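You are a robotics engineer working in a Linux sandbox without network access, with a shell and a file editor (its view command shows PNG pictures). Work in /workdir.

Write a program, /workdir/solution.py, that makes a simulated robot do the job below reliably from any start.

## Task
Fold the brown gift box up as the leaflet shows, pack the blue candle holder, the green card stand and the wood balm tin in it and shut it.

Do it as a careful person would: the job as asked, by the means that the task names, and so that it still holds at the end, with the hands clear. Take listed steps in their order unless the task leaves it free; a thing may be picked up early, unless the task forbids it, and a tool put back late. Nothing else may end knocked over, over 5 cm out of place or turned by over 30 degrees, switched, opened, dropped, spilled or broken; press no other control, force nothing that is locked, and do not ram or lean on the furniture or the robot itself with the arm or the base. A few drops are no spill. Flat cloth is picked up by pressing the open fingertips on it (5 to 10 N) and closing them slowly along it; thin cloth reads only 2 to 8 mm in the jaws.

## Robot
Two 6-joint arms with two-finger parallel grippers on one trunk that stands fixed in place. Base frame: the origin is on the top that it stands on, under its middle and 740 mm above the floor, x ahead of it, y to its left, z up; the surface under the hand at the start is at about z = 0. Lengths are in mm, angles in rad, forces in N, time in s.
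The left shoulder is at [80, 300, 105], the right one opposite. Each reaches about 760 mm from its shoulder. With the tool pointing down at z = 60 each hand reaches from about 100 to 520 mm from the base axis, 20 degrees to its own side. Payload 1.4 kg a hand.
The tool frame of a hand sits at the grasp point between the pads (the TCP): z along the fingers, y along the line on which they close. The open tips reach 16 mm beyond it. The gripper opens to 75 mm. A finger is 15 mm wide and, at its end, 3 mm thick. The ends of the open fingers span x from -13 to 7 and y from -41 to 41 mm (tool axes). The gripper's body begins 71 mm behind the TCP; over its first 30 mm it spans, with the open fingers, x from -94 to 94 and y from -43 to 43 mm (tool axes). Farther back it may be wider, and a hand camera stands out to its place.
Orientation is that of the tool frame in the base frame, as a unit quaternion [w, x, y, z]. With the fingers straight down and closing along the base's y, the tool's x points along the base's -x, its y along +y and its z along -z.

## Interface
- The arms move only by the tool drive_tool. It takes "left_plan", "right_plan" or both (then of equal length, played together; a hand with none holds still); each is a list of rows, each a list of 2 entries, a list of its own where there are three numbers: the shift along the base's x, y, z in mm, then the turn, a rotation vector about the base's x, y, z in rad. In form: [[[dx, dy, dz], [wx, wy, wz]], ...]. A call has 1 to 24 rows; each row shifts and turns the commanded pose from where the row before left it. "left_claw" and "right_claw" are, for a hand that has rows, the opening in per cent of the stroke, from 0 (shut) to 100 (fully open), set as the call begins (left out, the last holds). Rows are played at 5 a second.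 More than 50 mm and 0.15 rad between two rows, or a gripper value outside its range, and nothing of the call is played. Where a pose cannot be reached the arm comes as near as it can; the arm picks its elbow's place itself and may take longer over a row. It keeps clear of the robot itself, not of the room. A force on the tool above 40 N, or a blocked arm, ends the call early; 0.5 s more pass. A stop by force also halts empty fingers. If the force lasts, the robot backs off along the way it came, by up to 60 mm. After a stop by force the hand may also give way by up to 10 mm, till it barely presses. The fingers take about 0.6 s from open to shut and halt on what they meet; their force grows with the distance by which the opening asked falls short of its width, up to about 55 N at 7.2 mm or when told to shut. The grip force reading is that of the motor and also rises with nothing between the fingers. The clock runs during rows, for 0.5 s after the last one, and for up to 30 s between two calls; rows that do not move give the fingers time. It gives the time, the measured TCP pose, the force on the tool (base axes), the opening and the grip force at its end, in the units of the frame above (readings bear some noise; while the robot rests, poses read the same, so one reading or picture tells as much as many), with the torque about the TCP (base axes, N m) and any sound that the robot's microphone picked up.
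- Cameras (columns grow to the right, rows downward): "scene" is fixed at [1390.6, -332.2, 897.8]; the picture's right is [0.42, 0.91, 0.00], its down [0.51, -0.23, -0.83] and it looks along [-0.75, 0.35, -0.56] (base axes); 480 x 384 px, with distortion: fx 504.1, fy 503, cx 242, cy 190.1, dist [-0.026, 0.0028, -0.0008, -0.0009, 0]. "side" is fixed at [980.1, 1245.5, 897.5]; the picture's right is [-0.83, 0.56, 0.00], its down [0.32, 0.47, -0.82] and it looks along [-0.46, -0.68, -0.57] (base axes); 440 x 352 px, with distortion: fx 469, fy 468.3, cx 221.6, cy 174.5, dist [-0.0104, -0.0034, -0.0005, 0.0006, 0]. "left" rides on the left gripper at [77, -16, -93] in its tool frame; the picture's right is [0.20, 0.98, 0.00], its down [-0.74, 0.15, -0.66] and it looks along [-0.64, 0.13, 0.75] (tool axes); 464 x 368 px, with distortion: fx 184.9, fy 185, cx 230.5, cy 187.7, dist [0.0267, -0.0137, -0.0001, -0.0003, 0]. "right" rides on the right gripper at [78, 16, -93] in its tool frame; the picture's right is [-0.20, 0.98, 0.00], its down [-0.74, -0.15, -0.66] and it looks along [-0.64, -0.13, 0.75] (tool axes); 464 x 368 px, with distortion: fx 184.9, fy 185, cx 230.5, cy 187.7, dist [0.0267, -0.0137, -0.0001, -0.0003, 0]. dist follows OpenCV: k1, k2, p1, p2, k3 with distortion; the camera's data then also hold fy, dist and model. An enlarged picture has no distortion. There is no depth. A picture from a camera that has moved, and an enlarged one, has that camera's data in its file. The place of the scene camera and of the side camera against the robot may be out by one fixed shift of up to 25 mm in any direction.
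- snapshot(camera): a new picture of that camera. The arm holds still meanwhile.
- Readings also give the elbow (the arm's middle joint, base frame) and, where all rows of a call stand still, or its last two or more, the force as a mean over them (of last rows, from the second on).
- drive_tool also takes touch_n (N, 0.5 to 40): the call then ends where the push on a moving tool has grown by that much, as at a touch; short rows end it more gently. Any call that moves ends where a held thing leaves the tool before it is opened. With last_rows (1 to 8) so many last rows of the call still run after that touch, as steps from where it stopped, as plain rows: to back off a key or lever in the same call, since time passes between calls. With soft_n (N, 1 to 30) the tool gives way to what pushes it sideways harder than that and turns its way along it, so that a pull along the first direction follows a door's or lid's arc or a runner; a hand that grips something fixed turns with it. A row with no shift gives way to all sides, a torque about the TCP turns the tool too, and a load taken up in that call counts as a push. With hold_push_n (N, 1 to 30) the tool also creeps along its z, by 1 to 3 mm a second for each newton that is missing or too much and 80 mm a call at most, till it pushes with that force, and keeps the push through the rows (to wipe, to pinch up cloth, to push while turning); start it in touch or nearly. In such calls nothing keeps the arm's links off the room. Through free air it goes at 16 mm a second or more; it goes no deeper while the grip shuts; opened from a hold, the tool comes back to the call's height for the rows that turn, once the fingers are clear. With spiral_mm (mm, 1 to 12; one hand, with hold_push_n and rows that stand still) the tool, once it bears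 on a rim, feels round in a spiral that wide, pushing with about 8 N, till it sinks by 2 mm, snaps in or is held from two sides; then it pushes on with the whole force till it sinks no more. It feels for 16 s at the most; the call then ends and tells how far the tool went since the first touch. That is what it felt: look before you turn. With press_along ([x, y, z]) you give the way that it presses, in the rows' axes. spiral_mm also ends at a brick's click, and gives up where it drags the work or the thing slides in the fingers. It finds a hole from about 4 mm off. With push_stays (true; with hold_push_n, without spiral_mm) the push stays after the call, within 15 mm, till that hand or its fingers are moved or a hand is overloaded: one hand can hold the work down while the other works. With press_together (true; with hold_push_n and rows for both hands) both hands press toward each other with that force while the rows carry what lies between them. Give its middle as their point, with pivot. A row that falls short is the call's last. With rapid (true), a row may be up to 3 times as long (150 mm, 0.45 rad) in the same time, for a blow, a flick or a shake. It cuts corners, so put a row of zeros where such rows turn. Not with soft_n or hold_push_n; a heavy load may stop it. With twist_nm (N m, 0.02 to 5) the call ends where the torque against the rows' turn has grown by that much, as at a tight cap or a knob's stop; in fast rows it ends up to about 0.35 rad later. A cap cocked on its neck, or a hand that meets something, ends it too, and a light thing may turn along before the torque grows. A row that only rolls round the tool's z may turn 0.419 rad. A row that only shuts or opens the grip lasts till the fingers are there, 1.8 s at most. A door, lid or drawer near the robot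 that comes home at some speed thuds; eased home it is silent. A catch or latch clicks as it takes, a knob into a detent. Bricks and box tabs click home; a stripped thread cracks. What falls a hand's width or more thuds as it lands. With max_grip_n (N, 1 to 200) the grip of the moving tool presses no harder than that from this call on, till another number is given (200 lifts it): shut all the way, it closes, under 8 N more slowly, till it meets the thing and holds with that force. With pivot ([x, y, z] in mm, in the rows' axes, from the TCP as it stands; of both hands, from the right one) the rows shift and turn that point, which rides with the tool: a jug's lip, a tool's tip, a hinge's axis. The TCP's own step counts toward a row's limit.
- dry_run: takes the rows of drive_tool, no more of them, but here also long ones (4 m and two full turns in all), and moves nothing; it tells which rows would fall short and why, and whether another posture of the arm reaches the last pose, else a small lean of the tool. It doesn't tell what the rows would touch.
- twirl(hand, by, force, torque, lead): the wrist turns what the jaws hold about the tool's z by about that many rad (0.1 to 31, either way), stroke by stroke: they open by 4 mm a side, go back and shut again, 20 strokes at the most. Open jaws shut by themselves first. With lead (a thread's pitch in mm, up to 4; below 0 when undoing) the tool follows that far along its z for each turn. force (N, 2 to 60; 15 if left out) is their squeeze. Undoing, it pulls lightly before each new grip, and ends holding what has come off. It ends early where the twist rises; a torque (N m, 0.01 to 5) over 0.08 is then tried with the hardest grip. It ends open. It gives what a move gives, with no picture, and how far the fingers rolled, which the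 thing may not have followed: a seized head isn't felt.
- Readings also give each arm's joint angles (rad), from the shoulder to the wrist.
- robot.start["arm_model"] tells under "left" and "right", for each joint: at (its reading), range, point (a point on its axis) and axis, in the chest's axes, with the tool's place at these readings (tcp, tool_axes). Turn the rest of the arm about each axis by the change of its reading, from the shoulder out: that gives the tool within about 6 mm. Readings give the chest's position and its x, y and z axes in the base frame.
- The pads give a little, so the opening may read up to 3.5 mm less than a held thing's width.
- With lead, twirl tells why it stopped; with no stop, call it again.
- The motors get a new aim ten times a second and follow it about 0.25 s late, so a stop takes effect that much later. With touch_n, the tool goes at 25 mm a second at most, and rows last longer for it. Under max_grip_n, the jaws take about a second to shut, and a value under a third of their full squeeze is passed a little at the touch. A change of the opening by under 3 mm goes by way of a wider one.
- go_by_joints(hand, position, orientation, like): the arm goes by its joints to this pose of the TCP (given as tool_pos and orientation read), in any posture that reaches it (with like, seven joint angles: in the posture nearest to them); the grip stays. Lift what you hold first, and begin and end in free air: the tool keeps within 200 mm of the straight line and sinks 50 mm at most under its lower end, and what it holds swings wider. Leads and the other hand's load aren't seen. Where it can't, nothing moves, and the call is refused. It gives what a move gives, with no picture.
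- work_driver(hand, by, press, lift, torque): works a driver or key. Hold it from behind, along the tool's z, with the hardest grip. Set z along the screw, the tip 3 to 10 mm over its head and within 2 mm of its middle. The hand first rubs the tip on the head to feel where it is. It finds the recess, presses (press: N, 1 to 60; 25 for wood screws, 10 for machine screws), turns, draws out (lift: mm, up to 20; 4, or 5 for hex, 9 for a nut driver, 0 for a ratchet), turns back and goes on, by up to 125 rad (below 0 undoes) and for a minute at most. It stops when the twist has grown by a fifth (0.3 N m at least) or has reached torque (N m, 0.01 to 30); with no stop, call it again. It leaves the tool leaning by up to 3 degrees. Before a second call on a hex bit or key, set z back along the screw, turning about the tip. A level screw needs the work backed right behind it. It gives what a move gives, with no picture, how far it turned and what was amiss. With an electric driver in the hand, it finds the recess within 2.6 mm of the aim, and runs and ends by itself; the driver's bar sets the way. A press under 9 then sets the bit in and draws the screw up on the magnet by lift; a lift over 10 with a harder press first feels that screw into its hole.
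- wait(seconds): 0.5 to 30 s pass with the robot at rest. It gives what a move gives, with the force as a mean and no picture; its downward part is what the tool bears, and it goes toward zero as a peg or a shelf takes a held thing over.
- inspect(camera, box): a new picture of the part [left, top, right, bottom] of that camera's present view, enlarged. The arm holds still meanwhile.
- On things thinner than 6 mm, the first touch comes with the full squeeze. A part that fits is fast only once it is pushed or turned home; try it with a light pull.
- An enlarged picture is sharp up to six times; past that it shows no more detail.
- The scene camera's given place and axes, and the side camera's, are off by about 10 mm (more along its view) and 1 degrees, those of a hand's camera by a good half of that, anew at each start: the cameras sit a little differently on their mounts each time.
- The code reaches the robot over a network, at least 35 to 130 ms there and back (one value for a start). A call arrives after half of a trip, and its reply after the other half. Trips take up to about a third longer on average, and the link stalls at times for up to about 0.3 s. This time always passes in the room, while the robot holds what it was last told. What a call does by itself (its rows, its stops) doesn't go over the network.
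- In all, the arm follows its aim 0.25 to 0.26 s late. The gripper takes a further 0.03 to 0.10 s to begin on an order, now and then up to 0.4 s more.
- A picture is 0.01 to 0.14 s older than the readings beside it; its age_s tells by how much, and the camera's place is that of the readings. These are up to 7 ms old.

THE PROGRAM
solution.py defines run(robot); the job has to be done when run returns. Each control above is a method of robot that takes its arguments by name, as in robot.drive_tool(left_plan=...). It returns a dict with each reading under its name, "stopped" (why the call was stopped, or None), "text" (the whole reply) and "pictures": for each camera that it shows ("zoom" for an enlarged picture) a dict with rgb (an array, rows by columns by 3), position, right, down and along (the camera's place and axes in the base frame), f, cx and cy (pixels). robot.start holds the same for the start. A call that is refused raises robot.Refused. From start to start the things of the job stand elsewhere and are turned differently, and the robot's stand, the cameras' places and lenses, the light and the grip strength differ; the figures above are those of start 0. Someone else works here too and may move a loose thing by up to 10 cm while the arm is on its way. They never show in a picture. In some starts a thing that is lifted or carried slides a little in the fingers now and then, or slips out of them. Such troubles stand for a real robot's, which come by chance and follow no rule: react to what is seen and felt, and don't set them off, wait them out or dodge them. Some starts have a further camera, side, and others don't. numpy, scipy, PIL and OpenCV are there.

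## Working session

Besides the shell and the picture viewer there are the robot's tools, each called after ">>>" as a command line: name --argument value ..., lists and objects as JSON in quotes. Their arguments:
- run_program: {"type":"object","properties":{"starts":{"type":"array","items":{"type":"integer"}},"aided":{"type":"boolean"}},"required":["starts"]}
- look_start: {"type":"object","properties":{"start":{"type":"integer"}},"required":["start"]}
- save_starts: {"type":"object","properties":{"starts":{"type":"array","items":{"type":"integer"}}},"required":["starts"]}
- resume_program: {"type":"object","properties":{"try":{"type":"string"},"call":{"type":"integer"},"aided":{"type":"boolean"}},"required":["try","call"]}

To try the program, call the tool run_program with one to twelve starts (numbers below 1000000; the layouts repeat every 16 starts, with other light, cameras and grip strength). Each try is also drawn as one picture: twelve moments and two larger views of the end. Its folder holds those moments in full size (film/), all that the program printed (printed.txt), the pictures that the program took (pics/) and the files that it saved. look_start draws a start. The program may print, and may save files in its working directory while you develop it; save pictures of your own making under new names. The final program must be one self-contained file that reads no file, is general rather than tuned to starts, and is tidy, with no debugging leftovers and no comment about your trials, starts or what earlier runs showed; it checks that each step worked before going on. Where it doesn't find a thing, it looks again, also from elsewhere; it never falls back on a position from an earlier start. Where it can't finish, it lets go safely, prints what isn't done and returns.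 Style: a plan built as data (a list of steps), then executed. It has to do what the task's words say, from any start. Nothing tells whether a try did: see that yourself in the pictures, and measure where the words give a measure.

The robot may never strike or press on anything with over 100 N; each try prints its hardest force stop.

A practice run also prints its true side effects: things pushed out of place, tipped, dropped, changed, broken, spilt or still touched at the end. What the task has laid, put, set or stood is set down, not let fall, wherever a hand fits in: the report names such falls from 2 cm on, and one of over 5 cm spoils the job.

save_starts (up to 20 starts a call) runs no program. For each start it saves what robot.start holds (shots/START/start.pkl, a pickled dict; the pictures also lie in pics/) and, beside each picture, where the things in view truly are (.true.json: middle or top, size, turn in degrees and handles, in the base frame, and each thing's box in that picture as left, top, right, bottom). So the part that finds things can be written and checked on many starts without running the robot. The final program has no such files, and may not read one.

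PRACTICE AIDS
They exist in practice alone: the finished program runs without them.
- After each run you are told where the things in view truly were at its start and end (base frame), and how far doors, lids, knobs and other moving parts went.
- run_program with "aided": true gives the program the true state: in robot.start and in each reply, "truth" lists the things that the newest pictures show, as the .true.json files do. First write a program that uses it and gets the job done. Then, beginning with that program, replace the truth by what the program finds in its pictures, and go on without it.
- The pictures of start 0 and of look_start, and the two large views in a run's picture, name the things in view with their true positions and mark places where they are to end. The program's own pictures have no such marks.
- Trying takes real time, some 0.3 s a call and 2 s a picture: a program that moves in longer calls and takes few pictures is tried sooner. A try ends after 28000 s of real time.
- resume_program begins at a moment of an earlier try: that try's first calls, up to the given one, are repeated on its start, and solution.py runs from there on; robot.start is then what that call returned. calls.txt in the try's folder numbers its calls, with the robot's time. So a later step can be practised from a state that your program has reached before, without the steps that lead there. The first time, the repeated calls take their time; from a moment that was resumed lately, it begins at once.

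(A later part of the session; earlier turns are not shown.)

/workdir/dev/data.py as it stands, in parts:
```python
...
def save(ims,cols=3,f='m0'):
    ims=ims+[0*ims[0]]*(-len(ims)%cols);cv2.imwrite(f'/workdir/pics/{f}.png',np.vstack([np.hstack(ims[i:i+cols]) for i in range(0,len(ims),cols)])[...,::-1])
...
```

View /tmp/over089.png

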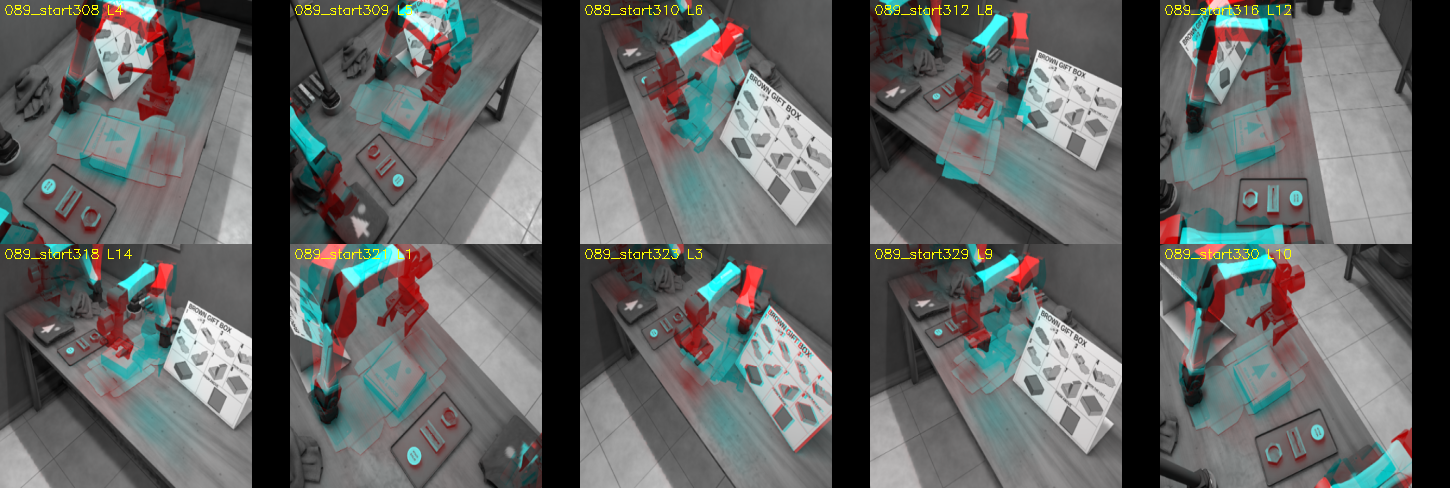

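View /tmp/ends089.png

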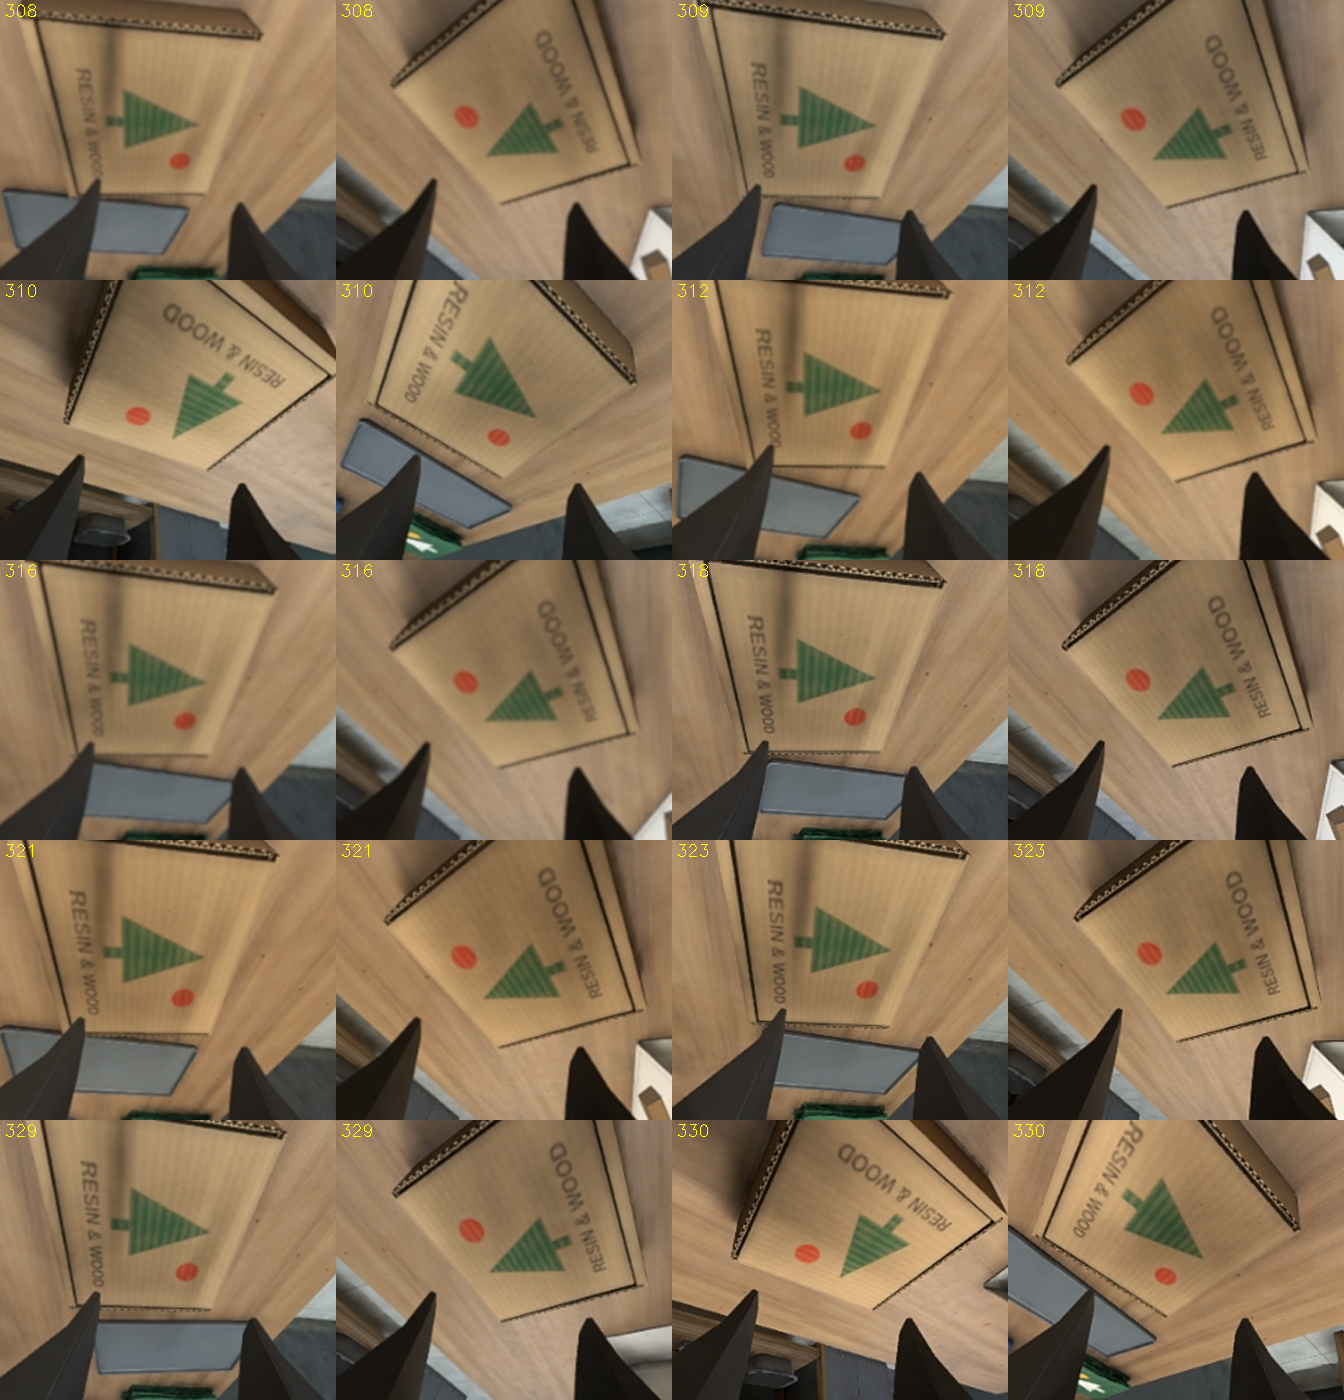

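View /tmp/packed089.png

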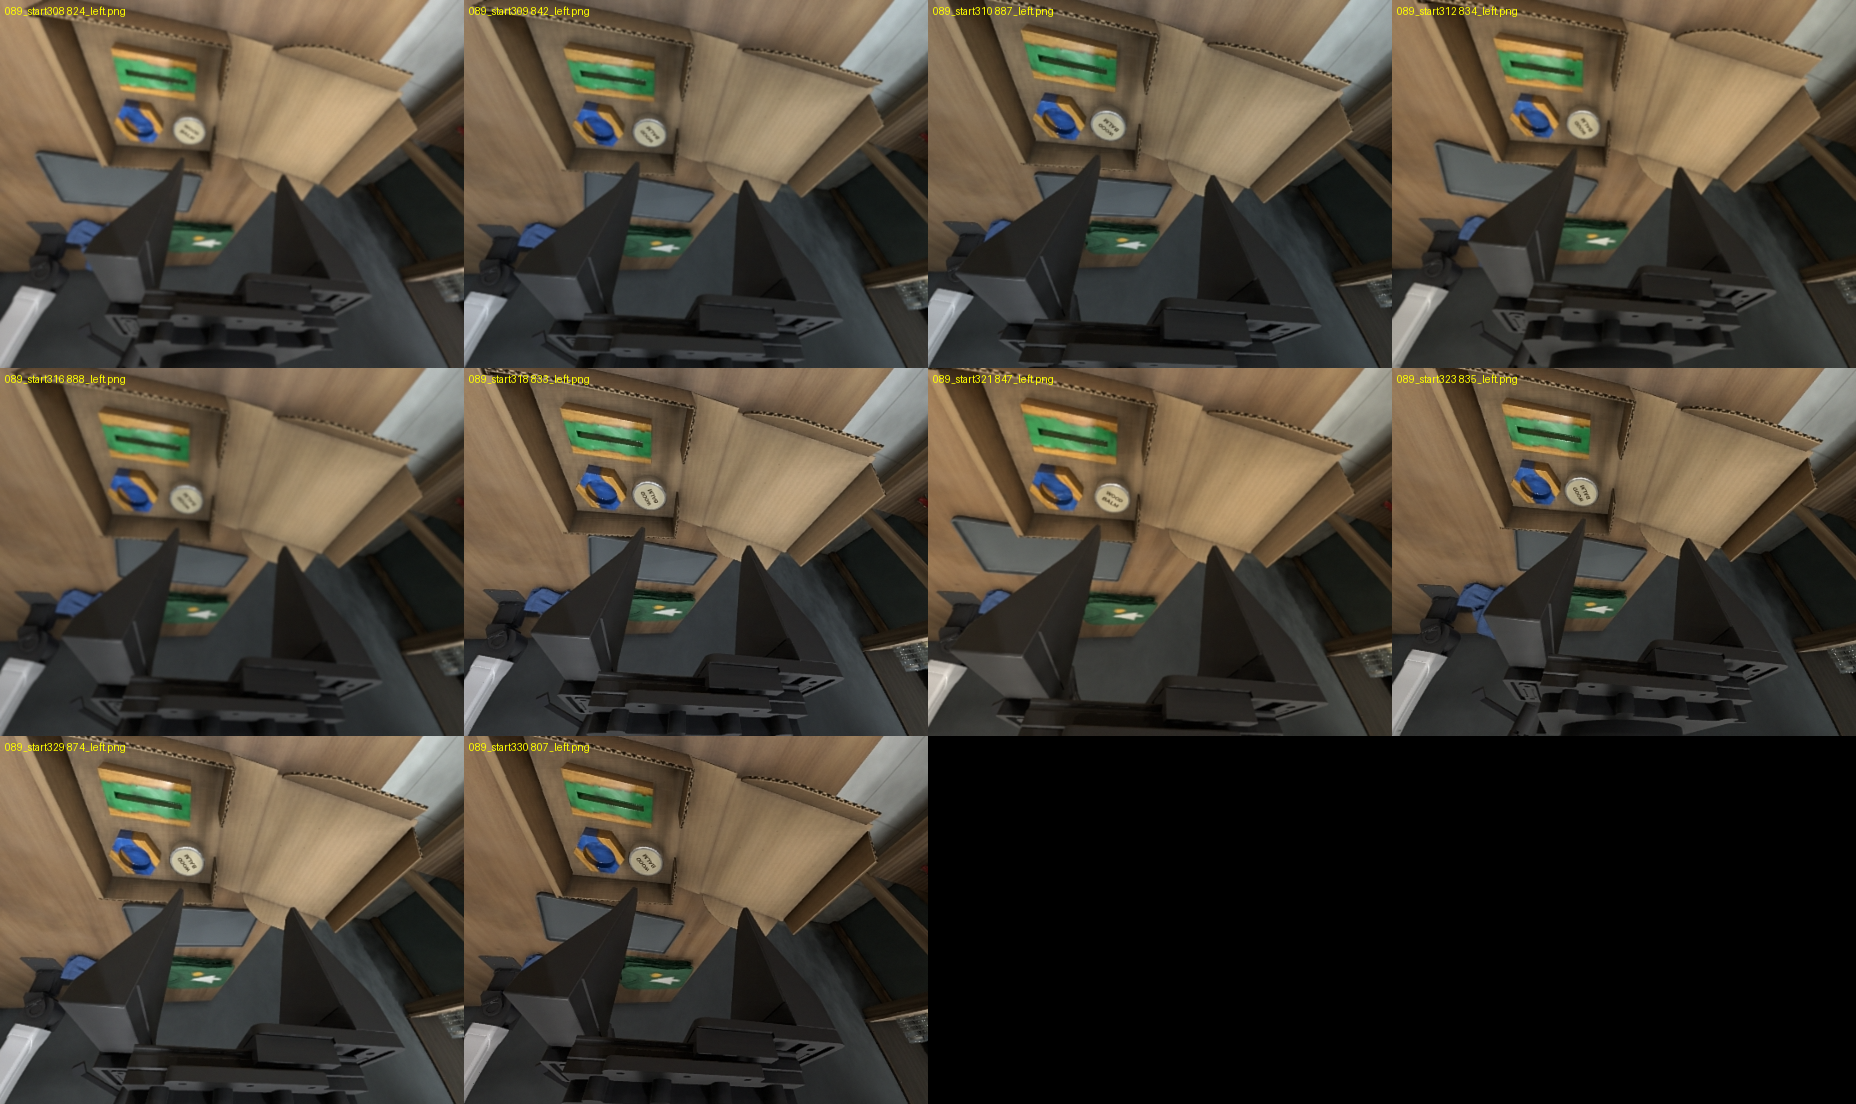

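```bash
cd /workdir/runs/089_start323 && ls . film && ls pics | grep -E 'scene|side' | head; python3 - <<'E'
import glob,os
from PIL import Image, ImageDraw
F=sorted(glob.glob('film/*.png'))
L=sorted((int(os.path.basename(f).split('_')[0]),f) for f in glob.glob('pics/*_left.png'))
fs=[F[0],F[-1],F[-2],L[0][1],L[1][1],L[-1][1]]
S=Image.new('RGB',(640*3,512*2))
for i,f in enumerate(fs):
    im=Image.open(f).convert('RGB').resize((640,512),Image.LANCZOS); ImageDraw.Draw(im).text((5,5),f,fill=(255,255,0))
    S.paste(im,((i%3)*640,(i//3)*512))
S.save('/tmp/s323.png')
E
```

```text
.:
calls.txt
film
film.png
pics
printed.txt
solution.py

film:
00_0s.png
01_37s.png
02_90s.png
03_141s.png
04_221s.png
05_310s.png
06_483s.png
07_660s.png
08_822s.png
09_965s.png
10_1190s.png
11_1384s.png
000_scene.json
000_scene.png
000_side.json
000_side.png
```

View /tmp/s323.png

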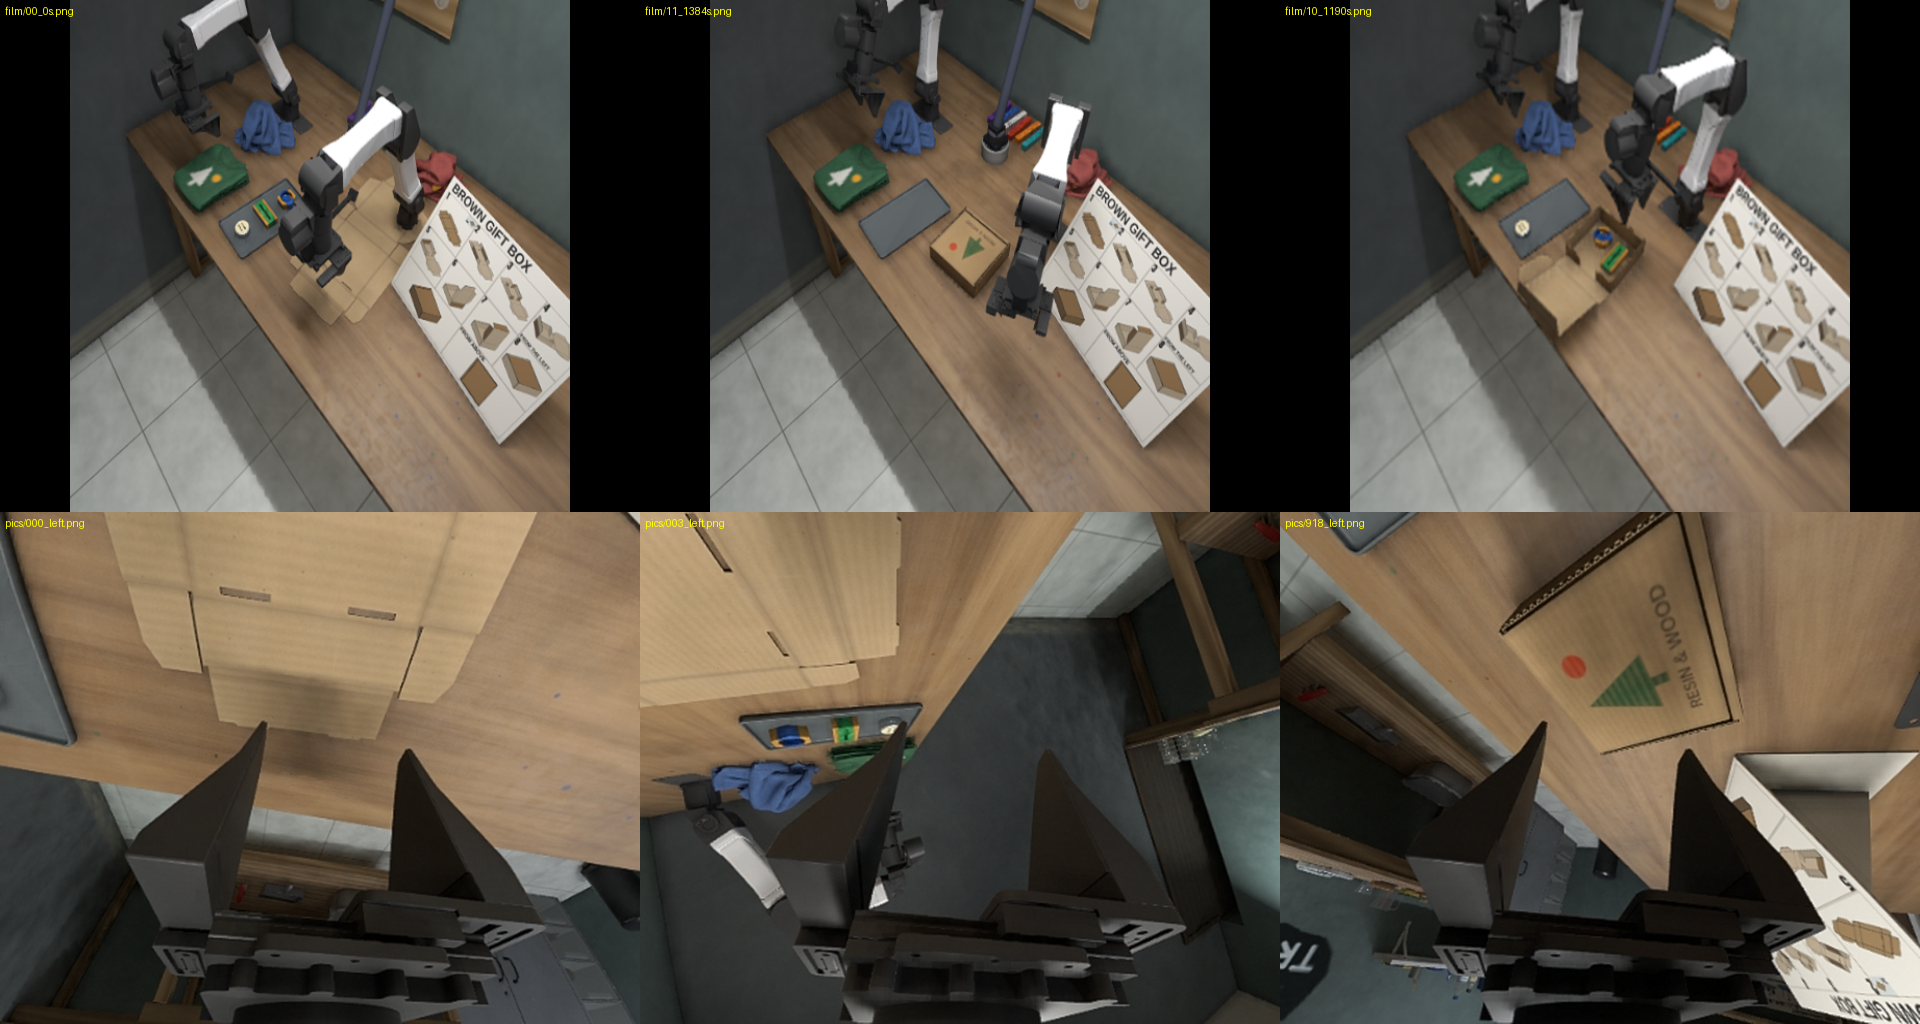

